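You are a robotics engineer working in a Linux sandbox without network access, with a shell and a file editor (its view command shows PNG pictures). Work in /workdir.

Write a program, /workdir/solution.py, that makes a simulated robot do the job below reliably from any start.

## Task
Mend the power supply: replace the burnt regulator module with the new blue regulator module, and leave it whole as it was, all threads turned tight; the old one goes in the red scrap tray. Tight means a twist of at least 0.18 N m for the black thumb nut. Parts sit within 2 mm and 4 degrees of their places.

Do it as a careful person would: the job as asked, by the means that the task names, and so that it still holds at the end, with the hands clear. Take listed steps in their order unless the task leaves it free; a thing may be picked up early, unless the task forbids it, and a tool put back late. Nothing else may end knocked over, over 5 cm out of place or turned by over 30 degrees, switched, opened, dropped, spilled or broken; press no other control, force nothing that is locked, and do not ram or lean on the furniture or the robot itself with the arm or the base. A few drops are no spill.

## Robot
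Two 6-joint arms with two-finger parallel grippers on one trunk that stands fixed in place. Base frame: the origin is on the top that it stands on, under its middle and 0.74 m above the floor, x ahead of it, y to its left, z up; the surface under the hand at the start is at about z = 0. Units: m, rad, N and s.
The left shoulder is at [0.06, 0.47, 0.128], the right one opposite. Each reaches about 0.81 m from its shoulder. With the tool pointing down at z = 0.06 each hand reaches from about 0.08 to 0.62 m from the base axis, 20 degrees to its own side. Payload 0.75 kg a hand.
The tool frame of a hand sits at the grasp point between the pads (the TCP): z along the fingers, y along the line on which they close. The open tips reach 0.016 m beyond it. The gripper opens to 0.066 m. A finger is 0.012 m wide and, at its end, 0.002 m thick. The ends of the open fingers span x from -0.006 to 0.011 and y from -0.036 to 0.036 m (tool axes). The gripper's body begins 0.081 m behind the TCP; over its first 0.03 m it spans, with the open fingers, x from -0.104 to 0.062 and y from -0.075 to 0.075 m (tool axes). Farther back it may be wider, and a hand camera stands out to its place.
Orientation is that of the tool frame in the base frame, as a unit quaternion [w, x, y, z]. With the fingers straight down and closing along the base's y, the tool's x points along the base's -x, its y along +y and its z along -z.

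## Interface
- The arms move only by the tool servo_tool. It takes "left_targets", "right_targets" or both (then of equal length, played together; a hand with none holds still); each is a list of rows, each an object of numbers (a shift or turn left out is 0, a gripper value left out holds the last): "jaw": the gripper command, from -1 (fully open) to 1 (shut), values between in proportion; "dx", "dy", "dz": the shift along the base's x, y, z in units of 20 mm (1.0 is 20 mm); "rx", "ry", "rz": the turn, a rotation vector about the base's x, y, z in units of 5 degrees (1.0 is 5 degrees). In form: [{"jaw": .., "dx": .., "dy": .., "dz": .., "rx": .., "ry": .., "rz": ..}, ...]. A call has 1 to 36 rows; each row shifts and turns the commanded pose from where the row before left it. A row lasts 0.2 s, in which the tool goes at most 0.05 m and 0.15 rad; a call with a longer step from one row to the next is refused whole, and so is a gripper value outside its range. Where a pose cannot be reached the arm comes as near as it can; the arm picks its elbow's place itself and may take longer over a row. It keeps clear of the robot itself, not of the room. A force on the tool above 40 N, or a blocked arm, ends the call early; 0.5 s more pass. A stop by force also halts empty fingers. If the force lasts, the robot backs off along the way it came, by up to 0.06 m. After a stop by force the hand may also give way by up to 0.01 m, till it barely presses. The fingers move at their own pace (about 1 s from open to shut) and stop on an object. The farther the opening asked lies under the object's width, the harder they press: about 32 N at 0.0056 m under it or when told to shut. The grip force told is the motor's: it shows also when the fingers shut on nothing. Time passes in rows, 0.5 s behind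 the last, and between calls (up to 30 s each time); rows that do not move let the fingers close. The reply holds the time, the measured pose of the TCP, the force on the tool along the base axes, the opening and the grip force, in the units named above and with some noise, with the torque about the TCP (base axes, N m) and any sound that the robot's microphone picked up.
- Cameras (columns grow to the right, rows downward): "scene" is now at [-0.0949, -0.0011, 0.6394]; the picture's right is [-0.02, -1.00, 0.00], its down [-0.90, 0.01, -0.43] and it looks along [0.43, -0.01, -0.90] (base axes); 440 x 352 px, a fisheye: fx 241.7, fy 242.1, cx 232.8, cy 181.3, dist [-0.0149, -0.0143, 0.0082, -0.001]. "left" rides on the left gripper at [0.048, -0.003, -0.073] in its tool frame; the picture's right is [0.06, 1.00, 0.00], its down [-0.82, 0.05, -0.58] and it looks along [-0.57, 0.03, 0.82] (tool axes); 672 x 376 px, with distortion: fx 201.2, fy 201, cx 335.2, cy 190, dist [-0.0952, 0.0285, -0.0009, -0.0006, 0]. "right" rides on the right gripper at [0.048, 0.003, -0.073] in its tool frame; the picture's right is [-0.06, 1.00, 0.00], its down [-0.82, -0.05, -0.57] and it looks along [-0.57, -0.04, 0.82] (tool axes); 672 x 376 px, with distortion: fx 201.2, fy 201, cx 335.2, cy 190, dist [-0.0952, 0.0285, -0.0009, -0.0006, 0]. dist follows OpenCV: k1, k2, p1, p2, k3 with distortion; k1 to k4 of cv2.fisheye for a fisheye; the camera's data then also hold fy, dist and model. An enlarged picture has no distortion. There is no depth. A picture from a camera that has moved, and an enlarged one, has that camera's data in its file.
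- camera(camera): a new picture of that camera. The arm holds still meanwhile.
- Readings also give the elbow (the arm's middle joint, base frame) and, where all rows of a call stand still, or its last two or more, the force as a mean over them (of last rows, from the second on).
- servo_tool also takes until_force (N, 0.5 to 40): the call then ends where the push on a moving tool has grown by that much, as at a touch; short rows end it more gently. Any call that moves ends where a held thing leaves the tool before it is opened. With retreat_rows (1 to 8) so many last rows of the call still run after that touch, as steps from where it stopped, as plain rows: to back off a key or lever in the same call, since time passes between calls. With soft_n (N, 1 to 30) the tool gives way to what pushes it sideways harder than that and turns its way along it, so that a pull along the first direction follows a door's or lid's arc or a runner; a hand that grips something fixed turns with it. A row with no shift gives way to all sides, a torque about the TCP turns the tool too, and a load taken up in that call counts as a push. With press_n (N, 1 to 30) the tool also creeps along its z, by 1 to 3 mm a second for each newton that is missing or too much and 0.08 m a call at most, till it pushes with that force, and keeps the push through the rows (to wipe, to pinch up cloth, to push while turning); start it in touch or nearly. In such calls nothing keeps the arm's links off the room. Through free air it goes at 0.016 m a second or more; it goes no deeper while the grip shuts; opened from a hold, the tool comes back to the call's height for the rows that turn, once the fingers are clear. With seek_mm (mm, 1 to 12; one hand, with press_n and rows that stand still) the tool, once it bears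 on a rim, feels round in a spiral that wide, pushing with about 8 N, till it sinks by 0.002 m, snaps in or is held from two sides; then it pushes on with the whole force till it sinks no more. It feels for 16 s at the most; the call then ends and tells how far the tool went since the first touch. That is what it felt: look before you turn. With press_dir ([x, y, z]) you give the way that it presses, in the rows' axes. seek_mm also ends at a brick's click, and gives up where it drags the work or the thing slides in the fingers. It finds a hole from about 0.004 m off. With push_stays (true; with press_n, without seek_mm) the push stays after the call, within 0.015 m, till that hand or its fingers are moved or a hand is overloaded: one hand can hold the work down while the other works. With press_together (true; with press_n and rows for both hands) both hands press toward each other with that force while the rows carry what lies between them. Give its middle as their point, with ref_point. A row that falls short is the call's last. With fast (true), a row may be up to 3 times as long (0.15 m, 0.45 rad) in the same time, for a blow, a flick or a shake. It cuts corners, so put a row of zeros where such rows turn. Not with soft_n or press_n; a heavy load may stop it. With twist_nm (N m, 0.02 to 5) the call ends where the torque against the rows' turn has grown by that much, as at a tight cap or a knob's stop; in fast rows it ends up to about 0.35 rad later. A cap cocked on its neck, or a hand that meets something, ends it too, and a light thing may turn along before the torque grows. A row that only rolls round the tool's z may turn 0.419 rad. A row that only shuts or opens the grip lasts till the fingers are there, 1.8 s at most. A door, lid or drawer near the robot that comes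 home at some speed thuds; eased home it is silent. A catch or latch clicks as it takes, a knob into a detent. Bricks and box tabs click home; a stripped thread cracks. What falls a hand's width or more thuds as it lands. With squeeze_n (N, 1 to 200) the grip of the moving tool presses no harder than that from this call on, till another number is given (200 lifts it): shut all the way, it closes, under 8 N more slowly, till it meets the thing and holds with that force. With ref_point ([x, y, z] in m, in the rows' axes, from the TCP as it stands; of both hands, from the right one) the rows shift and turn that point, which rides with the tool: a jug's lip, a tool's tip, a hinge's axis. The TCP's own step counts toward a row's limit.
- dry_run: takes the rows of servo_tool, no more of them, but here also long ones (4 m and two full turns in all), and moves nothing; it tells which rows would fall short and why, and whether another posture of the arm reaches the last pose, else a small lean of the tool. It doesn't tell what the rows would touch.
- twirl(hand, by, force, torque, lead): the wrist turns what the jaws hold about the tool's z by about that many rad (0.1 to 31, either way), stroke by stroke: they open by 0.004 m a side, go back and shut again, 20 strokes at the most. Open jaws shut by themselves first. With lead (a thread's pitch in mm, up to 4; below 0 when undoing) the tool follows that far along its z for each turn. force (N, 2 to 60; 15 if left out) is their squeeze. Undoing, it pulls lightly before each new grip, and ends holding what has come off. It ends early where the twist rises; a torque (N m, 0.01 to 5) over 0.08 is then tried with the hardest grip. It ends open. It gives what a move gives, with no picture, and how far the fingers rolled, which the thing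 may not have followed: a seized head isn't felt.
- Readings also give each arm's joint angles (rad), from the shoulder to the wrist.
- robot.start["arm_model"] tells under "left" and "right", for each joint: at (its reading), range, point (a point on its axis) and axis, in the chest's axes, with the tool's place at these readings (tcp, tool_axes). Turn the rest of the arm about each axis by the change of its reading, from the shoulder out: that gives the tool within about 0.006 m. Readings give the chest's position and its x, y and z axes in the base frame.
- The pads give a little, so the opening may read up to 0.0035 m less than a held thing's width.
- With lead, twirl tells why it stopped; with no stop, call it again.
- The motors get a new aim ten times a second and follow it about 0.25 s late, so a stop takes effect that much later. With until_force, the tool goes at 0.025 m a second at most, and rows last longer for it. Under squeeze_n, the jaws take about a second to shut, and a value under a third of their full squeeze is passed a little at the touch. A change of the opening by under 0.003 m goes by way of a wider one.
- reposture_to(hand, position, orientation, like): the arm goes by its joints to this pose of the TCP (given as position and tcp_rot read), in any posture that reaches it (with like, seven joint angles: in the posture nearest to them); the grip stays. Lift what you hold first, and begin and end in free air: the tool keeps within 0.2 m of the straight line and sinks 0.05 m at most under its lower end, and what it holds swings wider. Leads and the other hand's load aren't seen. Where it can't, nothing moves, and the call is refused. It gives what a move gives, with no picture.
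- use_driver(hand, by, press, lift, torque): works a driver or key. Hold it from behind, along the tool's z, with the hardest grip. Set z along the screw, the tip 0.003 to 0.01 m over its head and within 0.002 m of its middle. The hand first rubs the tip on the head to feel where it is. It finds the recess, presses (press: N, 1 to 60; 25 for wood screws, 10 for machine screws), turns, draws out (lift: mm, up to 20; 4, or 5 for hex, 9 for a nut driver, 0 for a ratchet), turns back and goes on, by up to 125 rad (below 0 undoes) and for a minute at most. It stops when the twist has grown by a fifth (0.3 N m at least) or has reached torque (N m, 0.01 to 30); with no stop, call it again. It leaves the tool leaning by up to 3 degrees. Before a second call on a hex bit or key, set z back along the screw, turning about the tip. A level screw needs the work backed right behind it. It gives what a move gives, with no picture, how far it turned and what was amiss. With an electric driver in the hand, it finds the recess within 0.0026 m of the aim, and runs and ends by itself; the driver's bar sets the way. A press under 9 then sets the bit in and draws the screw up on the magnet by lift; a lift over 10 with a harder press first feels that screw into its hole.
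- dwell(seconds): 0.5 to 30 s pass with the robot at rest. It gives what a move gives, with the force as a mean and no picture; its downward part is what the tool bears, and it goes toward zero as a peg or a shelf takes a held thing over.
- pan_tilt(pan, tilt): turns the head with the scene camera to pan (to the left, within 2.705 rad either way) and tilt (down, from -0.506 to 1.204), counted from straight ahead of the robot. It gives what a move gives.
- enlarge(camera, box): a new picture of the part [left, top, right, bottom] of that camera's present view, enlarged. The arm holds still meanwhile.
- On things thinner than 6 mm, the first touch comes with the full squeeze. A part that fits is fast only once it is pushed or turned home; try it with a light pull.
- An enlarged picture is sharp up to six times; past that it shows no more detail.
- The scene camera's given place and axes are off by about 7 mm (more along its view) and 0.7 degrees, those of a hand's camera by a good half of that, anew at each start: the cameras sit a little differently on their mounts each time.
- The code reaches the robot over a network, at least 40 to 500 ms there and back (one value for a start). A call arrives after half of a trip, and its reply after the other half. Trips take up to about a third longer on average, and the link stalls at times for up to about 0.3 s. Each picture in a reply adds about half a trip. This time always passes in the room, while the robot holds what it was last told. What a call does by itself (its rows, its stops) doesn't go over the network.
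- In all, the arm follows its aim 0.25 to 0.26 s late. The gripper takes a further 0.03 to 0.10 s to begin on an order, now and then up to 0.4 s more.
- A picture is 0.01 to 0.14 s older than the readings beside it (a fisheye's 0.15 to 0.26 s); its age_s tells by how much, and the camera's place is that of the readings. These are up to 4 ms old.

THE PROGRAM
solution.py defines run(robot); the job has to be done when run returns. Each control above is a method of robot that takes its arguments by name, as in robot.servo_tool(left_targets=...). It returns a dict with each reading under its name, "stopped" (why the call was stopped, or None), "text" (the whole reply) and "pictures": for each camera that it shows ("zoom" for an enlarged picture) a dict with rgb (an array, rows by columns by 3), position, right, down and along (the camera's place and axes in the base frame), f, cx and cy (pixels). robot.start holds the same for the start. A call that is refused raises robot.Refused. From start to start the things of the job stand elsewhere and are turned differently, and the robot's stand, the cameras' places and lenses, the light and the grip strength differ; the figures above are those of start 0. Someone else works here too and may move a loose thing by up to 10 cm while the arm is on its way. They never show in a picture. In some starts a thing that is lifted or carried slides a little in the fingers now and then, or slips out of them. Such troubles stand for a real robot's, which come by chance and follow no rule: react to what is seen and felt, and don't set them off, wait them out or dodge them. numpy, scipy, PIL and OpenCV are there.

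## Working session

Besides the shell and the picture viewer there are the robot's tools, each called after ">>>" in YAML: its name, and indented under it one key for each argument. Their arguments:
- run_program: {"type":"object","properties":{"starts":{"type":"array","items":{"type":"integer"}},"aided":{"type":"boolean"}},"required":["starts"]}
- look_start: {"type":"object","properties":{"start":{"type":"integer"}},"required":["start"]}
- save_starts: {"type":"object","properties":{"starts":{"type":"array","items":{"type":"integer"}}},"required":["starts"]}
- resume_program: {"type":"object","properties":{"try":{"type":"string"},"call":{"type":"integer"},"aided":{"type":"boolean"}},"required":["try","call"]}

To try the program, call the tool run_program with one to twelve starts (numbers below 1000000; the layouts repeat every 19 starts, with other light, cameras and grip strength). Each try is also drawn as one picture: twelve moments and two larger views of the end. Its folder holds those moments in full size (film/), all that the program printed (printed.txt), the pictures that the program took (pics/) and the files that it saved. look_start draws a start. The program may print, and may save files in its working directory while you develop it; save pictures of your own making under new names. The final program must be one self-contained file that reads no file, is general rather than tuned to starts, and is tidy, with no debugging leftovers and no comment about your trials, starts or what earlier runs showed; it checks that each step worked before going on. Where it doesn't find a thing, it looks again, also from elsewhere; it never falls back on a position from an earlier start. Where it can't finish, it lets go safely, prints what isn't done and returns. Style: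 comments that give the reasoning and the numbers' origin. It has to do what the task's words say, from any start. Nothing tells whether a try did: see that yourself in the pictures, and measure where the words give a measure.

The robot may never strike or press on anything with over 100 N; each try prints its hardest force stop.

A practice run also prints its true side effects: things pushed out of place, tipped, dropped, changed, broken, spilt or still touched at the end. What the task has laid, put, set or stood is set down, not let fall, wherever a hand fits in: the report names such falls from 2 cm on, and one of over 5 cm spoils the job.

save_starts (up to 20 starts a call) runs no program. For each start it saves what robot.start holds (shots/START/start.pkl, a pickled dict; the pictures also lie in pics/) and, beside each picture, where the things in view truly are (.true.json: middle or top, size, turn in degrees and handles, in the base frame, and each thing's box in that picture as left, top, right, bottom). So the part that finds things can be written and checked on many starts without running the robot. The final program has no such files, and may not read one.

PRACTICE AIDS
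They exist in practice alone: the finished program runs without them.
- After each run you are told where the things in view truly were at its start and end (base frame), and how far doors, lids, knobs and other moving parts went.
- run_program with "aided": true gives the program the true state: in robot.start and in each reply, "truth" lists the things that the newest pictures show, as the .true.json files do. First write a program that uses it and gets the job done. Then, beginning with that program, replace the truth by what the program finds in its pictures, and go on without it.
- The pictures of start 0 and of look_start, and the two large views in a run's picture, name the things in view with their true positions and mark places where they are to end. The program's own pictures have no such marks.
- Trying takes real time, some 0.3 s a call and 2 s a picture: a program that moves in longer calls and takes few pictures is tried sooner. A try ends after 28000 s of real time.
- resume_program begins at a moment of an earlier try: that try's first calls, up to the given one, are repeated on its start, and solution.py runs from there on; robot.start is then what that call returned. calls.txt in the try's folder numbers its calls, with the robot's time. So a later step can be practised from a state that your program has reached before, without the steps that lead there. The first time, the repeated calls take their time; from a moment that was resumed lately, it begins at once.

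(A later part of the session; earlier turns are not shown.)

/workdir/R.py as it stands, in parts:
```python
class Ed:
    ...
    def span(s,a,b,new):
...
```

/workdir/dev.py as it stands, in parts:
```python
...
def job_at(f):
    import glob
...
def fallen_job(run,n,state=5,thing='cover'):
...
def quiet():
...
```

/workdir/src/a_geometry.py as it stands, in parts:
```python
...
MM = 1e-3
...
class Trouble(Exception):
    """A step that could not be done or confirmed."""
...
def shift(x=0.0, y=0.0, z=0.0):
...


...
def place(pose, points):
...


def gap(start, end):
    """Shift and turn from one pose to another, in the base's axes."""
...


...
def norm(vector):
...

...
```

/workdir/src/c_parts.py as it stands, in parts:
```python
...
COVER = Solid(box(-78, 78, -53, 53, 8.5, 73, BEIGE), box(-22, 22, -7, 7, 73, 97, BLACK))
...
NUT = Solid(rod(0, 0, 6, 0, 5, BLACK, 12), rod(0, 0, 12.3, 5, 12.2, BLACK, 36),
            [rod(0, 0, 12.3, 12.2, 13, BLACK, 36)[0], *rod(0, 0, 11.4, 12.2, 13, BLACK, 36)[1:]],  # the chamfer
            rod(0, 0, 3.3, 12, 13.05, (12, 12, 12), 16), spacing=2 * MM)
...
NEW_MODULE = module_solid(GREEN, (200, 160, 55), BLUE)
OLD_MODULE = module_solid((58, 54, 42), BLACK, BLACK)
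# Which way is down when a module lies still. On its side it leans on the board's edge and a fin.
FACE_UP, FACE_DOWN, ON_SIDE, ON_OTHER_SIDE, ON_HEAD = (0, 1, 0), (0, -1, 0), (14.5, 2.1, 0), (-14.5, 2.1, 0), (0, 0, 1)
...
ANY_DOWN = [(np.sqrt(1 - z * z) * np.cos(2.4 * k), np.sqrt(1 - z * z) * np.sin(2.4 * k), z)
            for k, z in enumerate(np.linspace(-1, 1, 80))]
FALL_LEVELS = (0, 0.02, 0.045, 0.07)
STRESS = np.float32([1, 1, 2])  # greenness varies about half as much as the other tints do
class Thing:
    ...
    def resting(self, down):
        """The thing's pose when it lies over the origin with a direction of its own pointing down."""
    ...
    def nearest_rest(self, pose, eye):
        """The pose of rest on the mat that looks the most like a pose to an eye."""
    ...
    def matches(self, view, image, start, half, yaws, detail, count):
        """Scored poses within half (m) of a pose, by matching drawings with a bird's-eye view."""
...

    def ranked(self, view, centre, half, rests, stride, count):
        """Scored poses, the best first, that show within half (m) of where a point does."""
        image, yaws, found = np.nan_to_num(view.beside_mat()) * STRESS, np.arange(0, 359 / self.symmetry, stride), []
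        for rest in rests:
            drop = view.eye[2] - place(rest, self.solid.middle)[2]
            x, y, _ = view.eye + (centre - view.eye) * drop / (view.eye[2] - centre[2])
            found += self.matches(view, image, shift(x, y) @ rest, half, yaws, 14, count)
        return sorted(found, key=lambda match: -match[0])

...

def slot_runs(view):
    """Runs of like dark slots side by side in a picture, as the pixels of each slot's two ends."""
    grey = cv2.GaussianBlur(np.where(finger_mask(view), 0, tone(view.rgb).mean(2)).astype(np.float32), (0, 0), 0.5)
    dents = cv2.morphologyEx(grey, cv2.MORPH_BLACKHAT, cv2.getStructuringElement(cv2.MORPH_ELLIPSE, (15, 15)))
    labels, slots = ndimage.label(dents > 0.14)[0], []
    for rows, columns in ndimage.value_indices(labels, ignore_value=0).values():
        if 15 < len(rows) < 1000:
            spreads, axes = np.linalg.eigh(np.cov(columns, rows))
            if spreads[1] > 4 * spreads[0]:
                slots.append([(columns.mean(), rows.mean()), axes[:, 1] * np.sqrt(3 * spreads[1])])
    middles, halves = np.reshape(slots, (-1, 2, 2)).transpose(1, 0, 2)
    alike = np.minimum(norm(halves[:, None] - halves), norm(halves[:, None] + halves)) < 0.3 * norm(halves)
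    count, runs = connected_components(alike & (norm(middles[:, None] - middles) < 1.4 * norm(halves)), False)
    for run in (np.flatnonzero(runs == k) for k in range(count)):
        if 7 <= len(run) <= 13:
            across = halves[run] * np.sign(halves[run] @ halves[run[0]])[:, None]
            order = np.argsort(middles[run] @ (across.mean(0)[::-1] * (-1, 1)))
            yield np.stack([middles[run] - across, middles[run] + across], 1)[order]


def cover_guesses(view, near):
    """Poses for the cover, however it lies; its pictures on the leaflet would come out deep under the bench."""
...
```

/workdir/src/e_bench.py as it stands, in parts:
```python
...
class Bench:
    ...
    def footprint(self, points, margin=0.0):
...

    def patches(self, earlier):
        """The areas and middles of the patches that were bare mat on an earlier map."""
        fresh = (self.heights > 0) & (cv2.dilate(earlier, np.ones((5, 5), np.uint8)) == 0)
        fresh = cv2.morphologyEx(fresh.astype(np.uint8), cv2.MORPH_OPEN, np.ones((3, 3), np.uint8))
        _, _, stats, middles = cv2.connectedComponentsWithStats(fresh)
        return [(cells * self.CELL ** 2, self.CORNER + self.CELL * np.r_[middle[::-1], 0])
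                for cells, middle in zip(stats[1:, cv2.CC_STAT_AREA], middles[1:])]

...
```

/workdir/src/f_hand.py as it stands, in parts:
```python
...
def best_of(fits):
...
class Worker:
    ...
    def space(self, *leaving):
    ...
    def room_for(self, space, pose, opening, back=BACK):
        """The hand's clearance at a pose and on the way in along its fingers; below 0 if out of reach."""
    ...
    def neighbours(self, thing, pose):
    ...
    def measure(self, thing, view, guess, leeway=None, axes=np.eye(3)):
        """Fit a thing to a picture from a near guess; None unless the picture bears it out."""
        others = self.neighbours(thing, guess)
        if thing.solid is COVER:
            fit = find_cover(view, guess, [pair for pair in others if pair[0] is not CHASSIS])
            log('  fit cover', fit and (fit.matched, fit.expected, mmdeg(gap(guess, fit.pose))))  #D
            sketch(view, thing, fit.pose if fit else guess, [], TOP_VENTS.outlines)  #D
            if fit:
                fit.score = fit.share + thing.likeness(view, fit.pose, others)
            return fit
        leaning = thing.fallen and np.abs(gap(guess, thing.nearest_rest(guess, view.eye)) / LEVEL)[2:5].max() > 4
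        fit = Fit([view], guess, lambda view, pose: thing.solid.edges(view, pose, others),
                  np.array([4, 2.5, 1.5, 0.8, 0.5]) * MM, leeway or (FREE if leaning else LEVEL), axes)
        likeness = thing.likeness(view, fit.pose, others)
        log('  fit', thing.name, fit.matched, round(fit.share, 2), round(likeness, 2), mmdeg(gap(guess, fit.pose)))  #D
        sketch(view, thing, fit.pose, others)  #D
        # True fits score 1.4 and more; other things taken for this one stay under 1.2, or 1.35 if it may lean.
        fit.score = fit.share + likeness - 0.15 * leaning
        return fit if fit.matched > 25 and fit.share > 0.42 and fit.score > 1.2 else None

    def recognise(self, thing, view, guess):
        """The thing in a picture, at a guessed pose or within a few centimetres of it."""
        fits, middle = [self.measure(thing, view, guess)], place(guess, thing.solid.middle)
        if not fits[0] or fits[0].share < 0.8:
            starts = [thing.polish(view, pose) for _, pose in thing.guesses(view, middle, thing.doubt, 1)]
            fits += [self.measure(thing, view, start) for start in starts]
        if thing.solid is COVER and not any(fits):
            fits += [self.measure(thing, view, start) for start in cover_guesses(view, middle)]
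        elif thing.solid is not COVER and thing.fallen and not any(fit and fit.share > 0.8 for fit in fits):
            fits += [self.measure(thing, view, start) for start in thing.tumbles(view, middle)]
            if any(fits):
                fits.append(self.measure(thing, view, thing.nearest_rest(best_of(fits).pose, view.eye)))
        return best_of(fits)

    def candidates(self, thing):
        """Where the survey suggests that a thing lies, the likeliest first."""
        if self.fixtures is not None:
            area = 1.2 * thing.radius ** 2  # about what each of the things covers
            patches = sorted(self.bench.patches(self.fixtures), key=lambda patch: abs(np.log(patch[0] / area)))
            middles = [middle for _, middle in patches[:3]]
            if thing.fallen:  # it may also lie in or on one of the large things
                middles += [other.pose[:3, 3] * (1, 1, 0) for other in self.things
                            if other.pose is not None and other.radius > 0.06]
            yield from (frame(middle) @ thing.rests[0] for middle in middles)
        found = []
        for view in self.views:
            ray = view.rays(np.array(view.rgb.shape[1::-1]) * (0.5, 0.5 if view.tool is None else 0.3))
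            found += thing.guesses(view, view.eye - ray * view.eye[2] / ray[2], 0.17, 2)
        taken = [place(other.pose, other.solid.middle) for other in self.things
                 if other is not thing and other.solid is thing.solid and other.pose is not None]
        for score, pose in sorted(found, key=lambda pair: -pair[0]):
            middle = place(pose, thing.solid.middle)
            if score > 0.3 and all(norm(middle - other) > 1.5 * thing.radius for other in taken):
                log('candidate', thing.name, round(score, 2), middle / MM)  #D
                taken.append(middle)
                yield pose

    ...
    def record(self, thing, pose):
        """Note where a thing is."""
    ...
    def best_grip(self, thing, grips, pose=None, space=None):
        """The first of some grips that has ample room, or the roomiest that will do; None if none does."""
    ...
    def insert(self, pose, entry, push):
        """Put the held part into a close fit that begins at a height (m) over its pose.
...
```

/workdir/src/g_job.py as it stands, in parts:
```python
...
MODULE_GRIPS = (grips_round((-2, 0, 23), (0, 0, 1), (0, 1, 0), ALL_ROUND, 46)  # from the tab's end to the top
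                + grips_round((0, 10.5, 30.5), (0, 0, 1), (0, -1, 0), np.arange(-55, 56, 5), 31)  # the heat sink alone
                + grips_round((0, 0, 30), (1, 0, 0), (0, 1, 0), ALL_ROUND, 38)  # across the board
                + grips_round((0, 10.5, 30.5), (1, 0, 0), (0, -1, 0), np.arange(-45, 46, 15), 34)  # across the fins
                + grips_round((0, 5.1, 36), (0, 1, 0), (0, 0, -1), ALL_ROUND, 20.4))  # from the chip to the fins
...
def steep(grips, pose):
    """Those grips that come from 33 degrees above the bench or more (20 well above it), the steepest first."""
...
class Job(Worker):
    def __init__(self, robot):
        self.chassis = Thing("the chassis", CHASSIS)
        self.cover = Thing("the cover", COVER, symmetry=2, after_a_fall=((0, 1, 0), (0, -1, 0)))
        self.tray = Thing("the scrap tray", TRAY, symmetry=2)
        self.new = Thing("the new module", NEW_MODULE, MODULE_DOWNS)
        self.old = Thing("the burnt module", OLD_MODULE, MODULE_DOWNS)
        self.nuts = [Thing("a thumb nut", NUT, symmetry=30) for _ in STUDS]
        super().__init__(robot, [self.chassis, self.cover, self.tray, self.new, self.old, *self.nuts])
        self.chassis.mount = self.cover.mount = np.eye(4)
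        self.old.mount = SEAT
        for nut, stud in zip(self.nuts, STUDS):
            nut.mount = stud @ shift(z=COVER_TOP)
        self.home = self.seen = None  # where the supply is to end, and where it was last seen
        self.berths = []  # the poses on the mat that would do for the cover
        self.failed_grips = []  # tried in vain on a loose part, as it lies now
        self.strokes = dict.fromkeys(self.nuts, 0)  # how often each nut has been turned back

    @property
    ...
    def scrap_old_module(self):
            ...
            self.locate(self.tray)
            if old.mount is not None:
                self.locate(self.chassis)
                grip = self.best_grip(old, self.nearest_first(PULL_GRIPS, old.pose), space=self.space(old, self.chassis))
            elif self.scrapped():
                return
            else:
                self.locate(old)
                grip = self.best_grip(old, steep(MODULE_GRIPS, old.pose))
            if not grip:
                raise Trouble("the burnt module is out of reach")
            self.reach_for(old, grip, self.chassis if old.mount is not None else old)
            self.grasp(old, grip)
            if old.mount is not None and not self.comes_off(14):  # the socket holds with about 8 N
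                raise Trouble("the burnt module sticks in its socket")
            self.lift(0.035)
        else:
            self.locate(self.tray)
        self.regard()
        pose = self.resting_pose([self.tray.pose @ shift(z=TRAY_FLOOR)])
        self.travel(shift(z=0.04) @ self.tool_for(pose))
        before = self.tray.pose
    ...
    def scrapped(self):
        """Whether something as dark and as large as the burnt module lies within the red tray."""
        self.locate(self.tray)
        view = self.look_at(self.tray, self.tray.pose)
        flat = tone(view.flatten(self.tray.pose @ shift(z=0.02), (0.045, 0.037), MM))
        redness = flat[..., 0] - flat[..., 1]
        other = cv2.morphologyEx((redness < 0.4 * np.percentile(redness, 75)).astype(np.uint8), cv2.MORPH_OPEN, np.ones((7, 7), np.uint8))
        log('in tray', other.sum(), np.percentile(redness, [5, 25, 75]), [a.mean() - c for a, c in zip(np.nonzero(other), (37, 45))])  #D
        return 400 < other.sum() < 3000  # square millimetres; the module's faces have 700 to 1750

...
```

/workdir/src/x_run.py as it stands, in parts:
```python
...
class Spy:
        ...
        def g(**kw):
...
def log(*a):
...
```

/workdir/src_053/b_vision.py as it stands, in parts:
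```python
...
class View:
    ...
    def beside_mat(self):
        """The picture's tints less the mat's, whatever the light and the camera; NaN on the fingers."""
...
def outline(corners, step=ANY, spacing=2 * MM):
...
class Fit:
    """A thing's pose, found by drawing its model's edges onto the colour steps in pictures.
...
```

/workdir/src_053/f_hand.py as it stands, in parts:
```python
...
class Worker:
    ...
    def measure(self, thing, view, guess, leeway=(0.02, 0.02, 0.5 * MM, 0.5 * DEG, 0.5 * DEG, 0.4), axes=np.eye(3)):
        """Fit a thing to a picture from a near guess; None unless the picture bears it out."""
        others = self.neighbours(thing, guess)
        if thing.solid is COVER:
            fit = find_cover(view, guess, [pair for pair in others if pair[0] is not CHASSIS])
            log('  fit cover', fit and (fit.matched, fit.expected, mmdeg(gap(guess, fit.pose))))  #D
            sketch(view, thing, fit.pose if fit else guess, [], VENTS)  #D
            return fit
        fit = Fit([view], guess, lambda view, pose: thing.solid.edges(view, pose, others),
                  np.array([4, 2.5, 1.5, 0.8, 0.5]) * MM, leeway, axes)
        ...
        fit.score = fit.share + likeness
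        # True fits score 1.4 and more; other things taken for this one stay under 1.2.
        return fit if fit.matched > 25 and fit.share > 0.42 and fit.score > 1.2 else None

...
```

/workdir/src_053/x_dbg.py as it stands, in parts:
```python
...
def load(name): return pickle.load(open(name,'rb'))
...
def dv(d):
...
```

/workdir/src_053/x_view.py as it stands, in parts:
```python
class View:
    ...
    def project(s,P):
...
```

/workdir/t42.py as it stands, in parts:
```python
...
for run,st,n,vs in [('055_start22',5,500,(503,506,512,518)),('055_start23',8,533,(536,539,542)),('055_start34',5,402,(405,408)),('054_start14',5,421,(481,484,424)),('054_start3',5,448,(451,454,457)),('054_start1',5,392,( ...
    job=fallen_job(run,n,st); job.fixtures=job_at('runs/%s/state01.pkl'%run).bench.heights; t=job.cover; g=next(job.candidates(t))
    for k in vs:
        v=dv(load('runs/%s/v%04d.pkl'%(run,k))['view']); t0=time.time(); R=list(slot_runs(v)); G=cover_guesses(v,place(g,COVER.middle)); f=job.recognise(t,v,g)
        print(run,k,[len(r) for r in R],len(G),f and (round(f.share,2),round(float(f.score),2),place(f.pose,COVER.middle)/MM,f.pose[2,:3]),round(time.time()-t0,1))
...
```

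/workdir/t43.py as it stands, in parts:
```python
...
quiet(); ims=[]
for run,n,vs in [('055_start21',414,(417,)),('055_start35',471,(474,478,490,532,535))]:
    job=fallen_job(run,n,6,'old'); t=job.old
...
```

View /workdir/v/m.png

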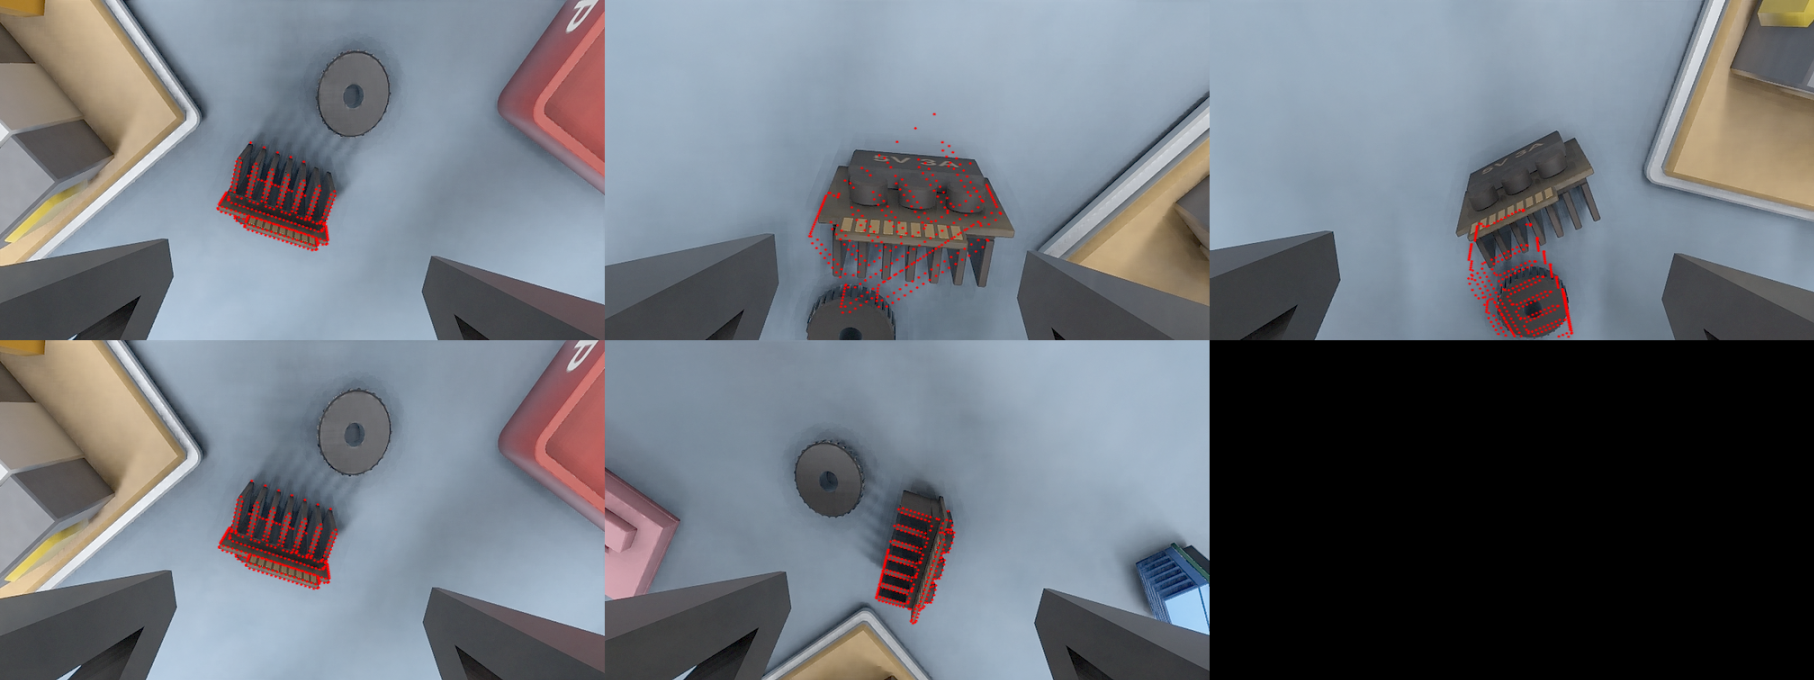

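```bash
cd /workdir; cat > /tmp/e.py <<'E'
import sys; sys.path.insert(0,'/workdir'); from R import Ed
r=Ed('c_parts')
r.span('''    def ranked(self, view''','''def slot_runs''','''    def ranked(self, view, image, centre, half, rests, stride, count=1):
        """Scored poses, the best first, that show within half (m) of where a point does."""
        yaws, found = np.arange(0, 359 / self.symmetry, stride), []
        for rest in rests:
            drop = view.eye[2] - place(rest, self.solid.middle)[2]
            x, y, _ = view.eye + (centre - view.eye) * drop / (view.eye[2] - centre[2])
            found += self.matches(view, image, shift(x, y) @ rest, half, yaws, 14, count)
        return sorted(found, key=lambda match: -match[0])

    def guesses(self, view, centre, half, count):
        """The likeliest places near a point, with the thing in any of its usual rests."""
        best = []
        for score, pose in self.ranked(view, silhouettes(view), centre, half, self.usual_rests, 12, count):
            middle = place(pose, self.solid.middle)
            if len(best) < count and all(norm(middle - place(other, self.solid.middle)) > self.radius for _, other in best):
                best.append((score, pose))
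        return best

    def close_guesses(self, view, image, centre):
        """The likeliest poses near a point, two for each rest, good to about a millimetre."""
        for rest in self.usual_rests:
            found = [pose for _, pose in self.ranked(view, image, centre, self.doubt, [rest], 12)]
            for pose in found[:1] + [pose for pose in found if norm(gap(found[0], pose)[3:]) > 1][:1]:
                yield max(self.matches(view, image, pose, 6 * MM, np.arange(-8, 9, 2), 40, 1), key=lambda match: match[0])[1]

    def tumbles(self, view, image, centre):
        """The likeliest poses near a point for a thing that may lean any way, drawn onto its outline."""
        leans = self.rests + [self.resting(down) for down in ANY_DOWN]
        found = self.ranked(view, image, centre, self.doubt, [shift(z=level) @ lean for level in FALL_LEVELS for lean in leans], 20)
        return [Fit([view], pose, self.solid.edges, np.array([0.15, 0.1, 0.06]) * self.radius).pose for _, pose in found[:20]]


def silhouettes(view, leaving=()):
    """How a picture differs from the bare mat, with some (solid, pose) pairs wiped out."""
    image = np.nan_to_num(view.beside_mat()) * STRESS
    for solid, pose in leaving:
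        cv2.fillConvexPoly(image, cv2.convexHull(view.project(place(pose, solid.corners)).astype(np.int32)), (0, 0, 0))
    return image


''')
r=Ed('f_hand')
r.span('''        if not fits[0] or fits[0].share < 0.8:''','''    def candidates(self''','''        if thing.solid is COVER:
            return fits[0] or best_of(self.measure(thing, view, start) for start in cover_guesses(view, middle))
        image = silhouettes(view, [pair for pair in self.neighbours(thing, guess) if thing.fallen and pair[0] in SMALL])
        for search in (thing.close_guesses, thing.tumbles)[:1 + thing.fallen]:
            if not any(fit and fit.share > 0.7 for fit in fits):
                fits += [self.measure(thing, view, start) for start in search(view, image, middle)]
        best = best_of(fits)
        if best and thing.fallen:
            best = best_of([best, self.measure(thing, view, thing.nearest_rest(best.pose, view.eye))])
            return best if best.score > 1.35 else None  # among so many poses, one may fit fairly well by chance
        return best

''')
r('''        # True fits score 1.4 and more; other things taken for this one stay under 1.2, or 1.35 if it may lean.
        fit.score = fit.share + likeness - 0.15 * leaning''','''        # True fits score 1.4 and more; other things taken for this one stay under 1.2.
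        fit.score = fit.share + likeness - 0.08 * leaning''')
r=Ed('c_parts')
r('''# Which way is down when''','''SMALL = (NUT, NEW_MODULE, OLD_MODULE)
# Which way is down when''')
r=Ed('e_bench')
r('''    def patches(self''','''    def slope_from(self, thing):
        """The last resort for a thing that lies hard against something: take that to be a leaflet, which leans away."""
        away = cv2.distanceTransform(1 - self.footprint(place(thing.pose, thing.solid.corners)).astype(np.uint8), cv2.DIST_L2, 5)
        self.heights = np.minimum(self.heights, np.where(self.heights < 1, 1.9 * self.CELL * np.maximum(away - 2, 0), 1))

    def patches(self''')
r=Ed('g_job')
r('''                self.failed_grips = []
                raise Trouble(f"there is no room to turn''','''                self.failed_grips = []
                self.bench.slope_from(thing)
                raise Trouble(f"there is no room to turn''')
r('''                grip = self.best_grip(old, steep(MODULE_GRIPS, old.pose))
            if not grip:
''','''                grip = self.best_grip(old, steep(MODULE_GRIPS, old.pose))
                if not grip:
                    self.bench.slope_from(old)
                    grip = self.best_grip(old, steep(MODULE_GRIPS, old.pose))
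            if not grip:
''')
r('''        log('in tray', other.sum(), np.percentile(redness, [5, 25, 75]), [a.mean() - c for a, c in zip(np.nonzero(other), (37, 45))])  #D''','''        log('in tray', other.sum(), np.percentile(redness, [5, 25, 75]))  #D''')
E
python3 /tmp/e.py; grep -n "polish\|\.guesses(" src/[a-w]_*.py | cut -c1-120; cat > t44.py <<'E'
from dev import *
quiet(); ims=[]
for run,n,vs in [('055_start35',471,(474,478,490,532,535)),('055_start21',414,(417,428))]:
  job=fallen_job(run,n,6,'old'); t=job.old; job.fixtures=job_at('runs/%s/state01.pkl'%run).bench.heights; g=next(job.candidates(t))
  for k in vs:
    v=dv(load('runs/%s/v%04d.pkl'%(run,k))['view']); t0=time.time(); f=job.recognise(t,v,g); print(k,f and (round(f.share,2),round(float(f.score),2),place(f.pose,t.solid.middle)/MM,f.pose[2,:3]),round(time.time()-t0,1))
job.record(t,f.pose); job.bench.slope_from(t); sp=job.space(t); print([(MODULE_GRIPS.index(g),round(job.room_for(sp,t.pose@g.pose,g.opening)*1e3)) for g in steep(MODULE_GRIPS,t.pose) if job.room_for(sp,t.pose@g.pose,g.opening)>0.002])
E
python3 t44.py; python3 t42.py | grep -c None
```

```text
src/f_hand.py:276:            found += thing.guesses(view, view.eye - ray * view.eye[2] / ray[2], 0.17, 2)
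src/g_job.py:108:            for _, guess in self.cover.guesses(self.head, np.array([0.28, 0.14, 0.04]), 0.22, 5):
474 (0.71, 1.49, array([303.18, 161.69,  22.93]), array([-0., -0., -1.])) 3.6
478 (0.73, 1.59, array([303.06, 161.83,  22.96]), array([-0., -0., -1.])) 3.2
490 None 22.8
532 (0.7, 1.48, array([303.11, 161.66,  22.92]), array([-0., -0., -1.])) 23.8
535 (0.87, 1.73, array([303.08, 161.57,  22.96]), array([-0., -0., -1.])) 3.2
417 (0.72, 1.6, array([376.33, 443.22,  10.17]), array([ 0.,  1., -0.])) 2.6
428 (0.71, 1.59, array([375.7 , 443.12,  10.13]), array([-0.,  1., -0.])) 2.7
[(116, 6), (118, 7), (119, 6), (120, 10), (121, 7), (123, 12), (125, 12), (248, 4), (251, 4)]
4
```

```bash
cd /workdir; cat > /tmp/e.py <<'E'
import sys; sys.path.insert(0,'/workdir'); from R import Ed
r=Ed('f_hand')
r('''        for search in (thing.close_guesses, thing.tumbles)[:1 + thing.fallen]:
            if not any(fit and fit.share > 0.7 for fit in fits):''','''        for search, enough in ((thing.close_guesses, 0.8), (thing.tumbles, 0.65))[:1 + thing.fallen]:
            if not any(fit and fit.share > enough for fit in fits):''')
E
python3 /tmp/e.py; ./M 055_start33 607 730 170 | grep -av "truth"; ./S 055_start34
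```

```text
[607] survey 10
[610] fit cover (305, 305, [ 1.18, 2.91, -6.75, 1.61, 1.17, -0.52])) x13
[610] move 18 0.044 [-0.07 -0. -1. ] [ 0.42 0.03 -0.91] [ 0. 0.18 -0.01]
[614] fit cover (279, 279, [ 0.45, -0.54, 0.25, 0.05, 0.13, 0.09]))
[619] at [1.02 0.42 0.86 0.08 0.06 0.14]
[621] grasp the cover 0.0415 32.4
[625] fit cover (242, 242, [-0.27, 1.11, -0.15, 0.17, -0.19, 0.1 ]))
[625] in hand the cover [-0.81 -0.23 -0.99 0.09 0.25 0.13]
[638] fit cover (312, 312, [ 0.33, -0. , 0.48, -0. , 0.42, -0.33]))
[641] fit the chassis 723 0.91 0.86 [-0.71 -0.15 0. -0. 0.11 0.01]
[645] fit cover (200, 200, [-0.04, -0.19, -0.02, 0.11, -0.16, 0.04]))
[650] at [-0.95 0.65 -0.59 0.13 -0.09 -0.12]
[652] grasp the cover 0.0133 33.4
[655] fit cover (163, 163, [-1.09, -0.09, -0.33, 0.18, -0.17, 0.08]))
[655] in hand the cover [-1.42 -0.27 -2.06 -0.16 0.13 -0.18]
[658] fit cover (170, 170, [ 1.64, -22.33, 0.54, -11.8 , -0.83, -0.02])) x19
[658] in hand the cover [-1.42 -0.26 1.84 -0. 0.29 -0.08]
[683] fit cover (170, 170, [ 0.06, -0.04, 0.01, -0.02, -0.03, -0.02]))
[683] in hand the cover [-1.43 -0.25 1.83 -0.03 0.27 -0.05]
[684] hover 0.0 0.0 [ 0.19 0.05 22.06 -0.15 -0.11 0.31]
[701] fit cover (312, 312, [ 0.3 , -0.05, 0.2 , -0.12, 0.06, 0.23]))
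[701] cover on [230.33 156.74 -0.07 -0.11 0.11 -84.76]
[701] ===== 9 fasten the first nut 1086.5 cpu 87.4568
[704] fit a thumb nut 89 0.82 0.82 [-0.04 -0.31 -0.01 -0.05 -0.01 -2.92]
[708] fit a thumb nut 92 0.74 0.89 [-0.3 0.04 -0.07 -0.01 0.07 3.66]
[714] at [ 0.28 0.56 -1.34 0.09 0.12 0.02]
[716] grasp a thumb nut 0.0235 21.9
[719] fit a thumb nut 85 0.92 0.87 [ 0.16 0.76 -0.84 -0.21 0.79 -0.19]
[719] in hand a thumb nut [-0.13 -0.09 -0.7 0.1 0.84 0.22]
[722] fit cover (245, 245, [ 0.78, -0.96, 0.03, -0.13, -0.21, -0.01]))
[725] stud 1.0 [-0.82 -1.07 0. -0. -0. -0. ]
[728] fit a thumb nut 75 0.83 0.79 [ 0.1 -0.29 0.3 -0.33 -0.07 -0.31]
[728] in hand a thumb nut [ 0.04 -0.17 -0.99 0.17 1.17 0.53]
[729] hover 0.0 0.0 [ 0.23 -0.02 15.99 -0.08 -0.05 0.16]
## 055_start34
[93] TROUBLE the fingers did not get round the new module 5 [ line 1792, in turn_new_module, i, line 1764, in arrange, luti, line 1400, in take, n.py, line 1386, in reach
[363] !! servo_tool [heard: thud] 
[364] TROUBLE the cover slipped out of the fingers 11 [.py, line 1959, in lift_cover, ti, line 1803, in settle, i, line 1752, in arrange, n.py, line 1866, in lay_aside, ,
[594] !! servo_tool [heard: pop] 
[673] !! servo_tool [heard: snap] 
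[680] TROUBLE the new module is not home in its socket 2 [ line 2043, in plug_new_module]
[722] !! servo_tool [heard: snap] 
[782] TROUBLE the cover sits badly in the fingers 3 [y, line 2067, in put_cover_on, ti, line 1474, in insert]
[950] !! servo_tool [] stopped in row 35 (left hand): the torque grew by the amount asked; th
[990] TROUBLE the fingers did not get round a thumb nut 6 [, line 2168, in <lambda>, .py, line 2116, in fasten_nut, n.py, line 2097, in start_nut, luti, line 1400, in tak
[1021] TROUBLE a thumb nut sits badly in the fingers 5 [, line 2168, in <lambda>, .py, line 2116, in fasten_nut, n.py, line 2109, in start_nut, ti, line 1474, in insert]
[1124] !! servo_tool [] stopped in row 30 (left hand): the torque grew by the amount asked; th
[1154] ===== end 2170.1 cpu 239.7932
```

```bash
cd /workdir; ./S 055_start33 | cut -c1-200; ./L 055_start34 84 | head -14;  ./M 055_start34 655 682; ./M 055_start34 722 800 | grep -av truth; ./M 055_start34 980 1030 | grep -av truth
```

```text
## 055_start33
[373] TROUBLE the cover slipped out of the fingers 9 [.py, line 1957, in lift_cover, luti, line 1402, in take, luti, line 1406, in lift, luti, line 1172, in move, soluti,
[374] !! servo_tool [] stopped in row 1 (left hand): the held thing left the tool; the comman
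[374] TROUBLE the hand was stopped: stopped in row 1 (left hand): the held thing left the tool; the commanded pose is now the measured one 10 [.py, line 1959, in lift_cov
[471] !! servo_tool [heard: pop] 
[540] !! servo_tool [heard: snap] 
[569] TROUBLE the cover slipped out of the fingers 7 [y, line 2061, in put_cover_on, ti, line 1152, in travel, soluti, line 2322, in go, soluti, line 1169, in go, uti, li
[781] !! servo_tool [] stopped in row 29 (left hand): the torque grew by the amount asked; th
[920] !! servo_tool [] stopped in row 31 (left hand): the torque grew by the amount asked; th
[952] ===== end 1527.7 cpu 94.1035
[86] fit the new module 305 0.8 0.84 [-0.02 -0.21 -0.09 -0.06 -0.08 0.03]
[86] truth the new module [437.33 24.33 9.94] off [ 0.33 -0.67 -0.06] yaw 91.0
[91] at [ 0.02 -2.76 5.26 -0.49 -0.54 -0.36]
[92] at [-0.46 -2.19 -2.83 -0.4 -0.14 -0.35]
[93] at [ 0.21 -2.76 5.27 -0.48 -0.22 -0.2 ]
[93] TROUBLE the fingers did not get round the new module 5 [' line 1792, in turn_new_module', 'ion.py", line 1764, in arrange', 'lution.py", line 1400, in take', 'n.py", line 1386, in reach
[93] travel 2 13 7
[97] fit the new module 233 0.64 0.87 [ 0.04 0.03 0.09 -0.05 -0.03 -0.08]
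[97] fit the new module 234 0.64 0.87 [ 0.03 -0.29 0.05 -0.04 -0.04 -0.91]
[97] truth the new module [437.29 24.4 10.23] off [ 0.29 -0.6 0.23] yaw 91.0
[97] move 50 0.046 [ 0. -0.13 -0.99] [-0.11 0.08 -0.99] [0.11 0.08 0.02]
[98] travel 1 9 7
[101] fit the new module 295 0.83 0.82 [-0.11 0.05 0.07 -0.01 -0.01 0.45]
[101] truth the new module [437.18 24.27 10.3 ] off [ 0.18 -0.73 0.3 ] yaw 91.0
[656] fit the chassis 260 0.77 0.54 [ 0.11 0.16 -0.06 -0.02 -0.03 0.13]
[656] truth the chassis [287.5 39.62 41.44] off [ 0.5 -0.38 -0.56] yaw -87.0
[659] fit the new module 190 0.86 0.51 [ 0.02 -0.08 -0.04 -0.09 -0.02 -0.01]
[659] in hand the new module [ 0.95 0.15 -2.68 -0.56 -0.08 -0.39]
[659] truth the new module [294.93 14.15 62.07] off [-0.07 0.15 -0.93] yaw -87.0
[660] hover 0.0 0.0 [-0.24 -1.38 18.48 -0.19 0.06 -0.05]
[673] !! servo_tool [heard: snap] 
[674] truth the new module [294.24 12.98 40.61] off [ 0.24 0.98 -1.39] yaw -87.0
[678] fit the chassis 349 0.77 0.64 [ 0.12 0.04 0.06 0.05 -0.01 -0.21]
[678] truth the chassis [287.62 39.62 41.49] off [-0.38 -0.38 -0.51] yaw -87.0
[680] fit the new module 168 0.56 0.5 [ 0.83 -0.14 -5.37 -0. 0.2 0.01] x2
[680] seated None
[680] TROUBLE the new module is not home in its socket 2 [ line 2043, in plug_new_module]
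[722] !! servo_tool [heard: snap] 
[727] fit the chassis 374 0.82 0.71 [ 0.24 0.06 0.06 0.06 0. -0.08]
[729] fit the new module 259 0.87 0.67 [-0.39 -1.49 -5.6 0.3 -0.01 0.5 ] x2
[729] seated [ 1.61 -0.43 -0.83 0.01 0.23 0.49]
[729] ===== 8 put the cover on 1402.6 cpu 218.5298
[733] fit cover (312, 312, [ 0.83, -0.09, -0.26, -0.06, -0.28, 0.01]))
[736] fit the chassis 782 0.9 0.86 [ 0.2 -0.53 -0. -0.03 -0.07 -0.15]
[740] fit cover (207, 207, [-1.7 , 0.39, 0.06, 0.1 , 0.61, -0. ]))
[749] at [-0.65 0.63 -2.44 0.15 -0.18 0.04]
[750] at [-1.27 0.53 2.08 -0.1 -0.24 -0.07]
[751] at [-0.75 -0.27 -1.13 -0.11 0.23 0.18]
[753] grasp the cover 0.0135 33.2
[756] fit cover (160, 160, [ 0.17, -0.35, -0.1 , 0.06, -0.1 , 0.11]))
[756] in hand the cover [-0.47 0.02 -0.83 -0.38 -0.11 0.07]
[759] fit cover (174, 174, [ 0.09, -22.57, -8.59, -11.75, -0. , 0.19])) x19
[759] in hand the cover [-0.53 0.07 12.02 -0.05 0.13 -0.09]
[782] fit cover (174, 174, [ 0.06, -0.14, 0.03, -0.08, -0.05, -0. ]))
[782] in hand the cover [-0.53 0.04 11.98 -0.09 0.05 -0.08]
[782] TROUBLE the cover sits badly in the fingers 3 [y, line 2067, in put_cover_on, ti, line 1474, in insert]
[784] fit cover (175, 175, [ 0.03, 0.25, -0.03, 0.13, -0.05, 0. ]))
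[784] in hand the cover [-0.5 -0. 12.02 -0.14 0.18 -0.08]
[787] fit cover (175, 175, [ 0.04, -0.09, 0.02, -0.05, -0.01, 0. ]))
[787] in hand the cover [-0.52 0.03 12.01 -0.12 0.14 -0.09]
[799] fit cover (312, 312, [ 0.86, -0.27, -0.49, 0.18, -0.09, -0.26]))
[983] fit a thumb nut 87 0.69 0.71 [ 0.47 -0.94 -0.05 0.01 0. 4.42]
[988] at [-0.21 -0.58 7.71 -0.51 -0.34 -1.15]
[989] at [-0.4 -0.68 6.8 -0.56 -0.45 -1.56]
[990] at [-0.9 -0.89 5.5 -0.87 -0.29 -1.72]
[990] TROUBLE the fingers did not get round a thumb nut 6 [, line 2168, in <lambda>, .py, line 2116, in fasten_nut, n.py, line 2097, in start_nut, lut
[994] fit a thumb nut 124 0.87 0.9 [-0.61 0.78 0.09 -0.08 -0.02 2.74]
[998] fit a thumb nut 86 0.69 0.7 [ 0.56 -0.42 -0.01 0. -0.02 3.4 ]
[1005] at [-0.22 0.06 5.02 -0.35 -0.27 -0.51]
[1006] at [-0.71 -0.04 3.31 -0.46 -0.47 -0.92]
[1007] at [-0.91 -0.04 2.2 -0.46 -0.47 -1.17]
[1009] grasp a thumb nut 0.024 21.7
[1012] fit a thumb nut 19 0.18 0.69 [ 1.14 -0.89 2.81 -6.97 -5.38 0.14] x19
[1015] fit cover (195, 195, [ 0.74, -0.2 , -0.03, -0.27, 0.04, -0.02]))
[1018] stud 0.5417 [ 1.14 0.5 0. 0. -0. -0. ]
[1021] fit a thumb nut 28 0.27 0.62 [-0.33 1.37 2.54 5.54 1.19 -0.03] x19
[1021] TROUBLE a thumb nut sits badly in the fingers 5 [, line 2168, in <lambda>, .py, line 2116, in fasten_nut, n.py, line 2109, in start_nut, ti, li
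[1023] fit a thumb nut 20 0.19 0.66 [-0.49 2.91 -0.37 1.61 2.55 -0.2 ] x19
[1023] in hand a thumb nut [-6.99 1.6 1.71 0.35 17.47 -1.74]
[1027] fit a thumb nut 33 0.33 0.81 [ 0.4 -2.78 0.4 -2.62 -0.48 0.07] x19
[1027] in hand a thumb nut [-2.53 0.28 0.91 0.1 3.63 -1.38]
```

```bash
cd /workdir; ./F 055_start34 680 983 998 1012 1021 1027; ./L 055_start34 975 | head -12;  ./L 055_start34 680 | head -3
```

```text
[976] fit cover (312, 312, [-1.73, 2.14, -0. , 0.46, -0.22, -1.26]))
[976] truth the cover [284.57 42.85 52.62] off [-0.43 -0.15 -0.38] yaw -90.0
[976] ===== 10 fasten the second nut 1822.3 cpu 230.5087
[976] travel 4 17 18
[979] fit a thumb nut 115 0.85 0.9 [ 0.07 0.2 0.09 -0.04 -0.05 -0.85]
[979] truth a thumb nut [239.91 159.85 6.65] off [-0.09 0.85 -0.35] yaw -143.0
[980] travel 3 11 1
[983] fit a thumb nut 87 0.69 0.71 [ 0.47 -0.94 -0.05 0.01 0. 4.42]
[983] truth a thumb nut [240.39 158.9 6.6 ] off [ 0.39 -0.1 -0.4 ] yaw -143.0
[988] at [-0.21 -0.58 7.71 -0.51 -0.34 -1.15]
[989] at [-0.4 -0.68 6.8 -0.56 -0.45 -1.56]
[990] at [-0.9 -0.89 5.5 -0.87 -0.29 -1.72]
[680] fit the new module 167 0.56 0.5 [ 0.82 -0.35 -0.96 -0.01 0.15 -0.05]
[680] fit the new module 168 0.56 0.5 [ 0.83 -0.14 -5.37 -0. 0.2 0.01]
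[680] seated None
```

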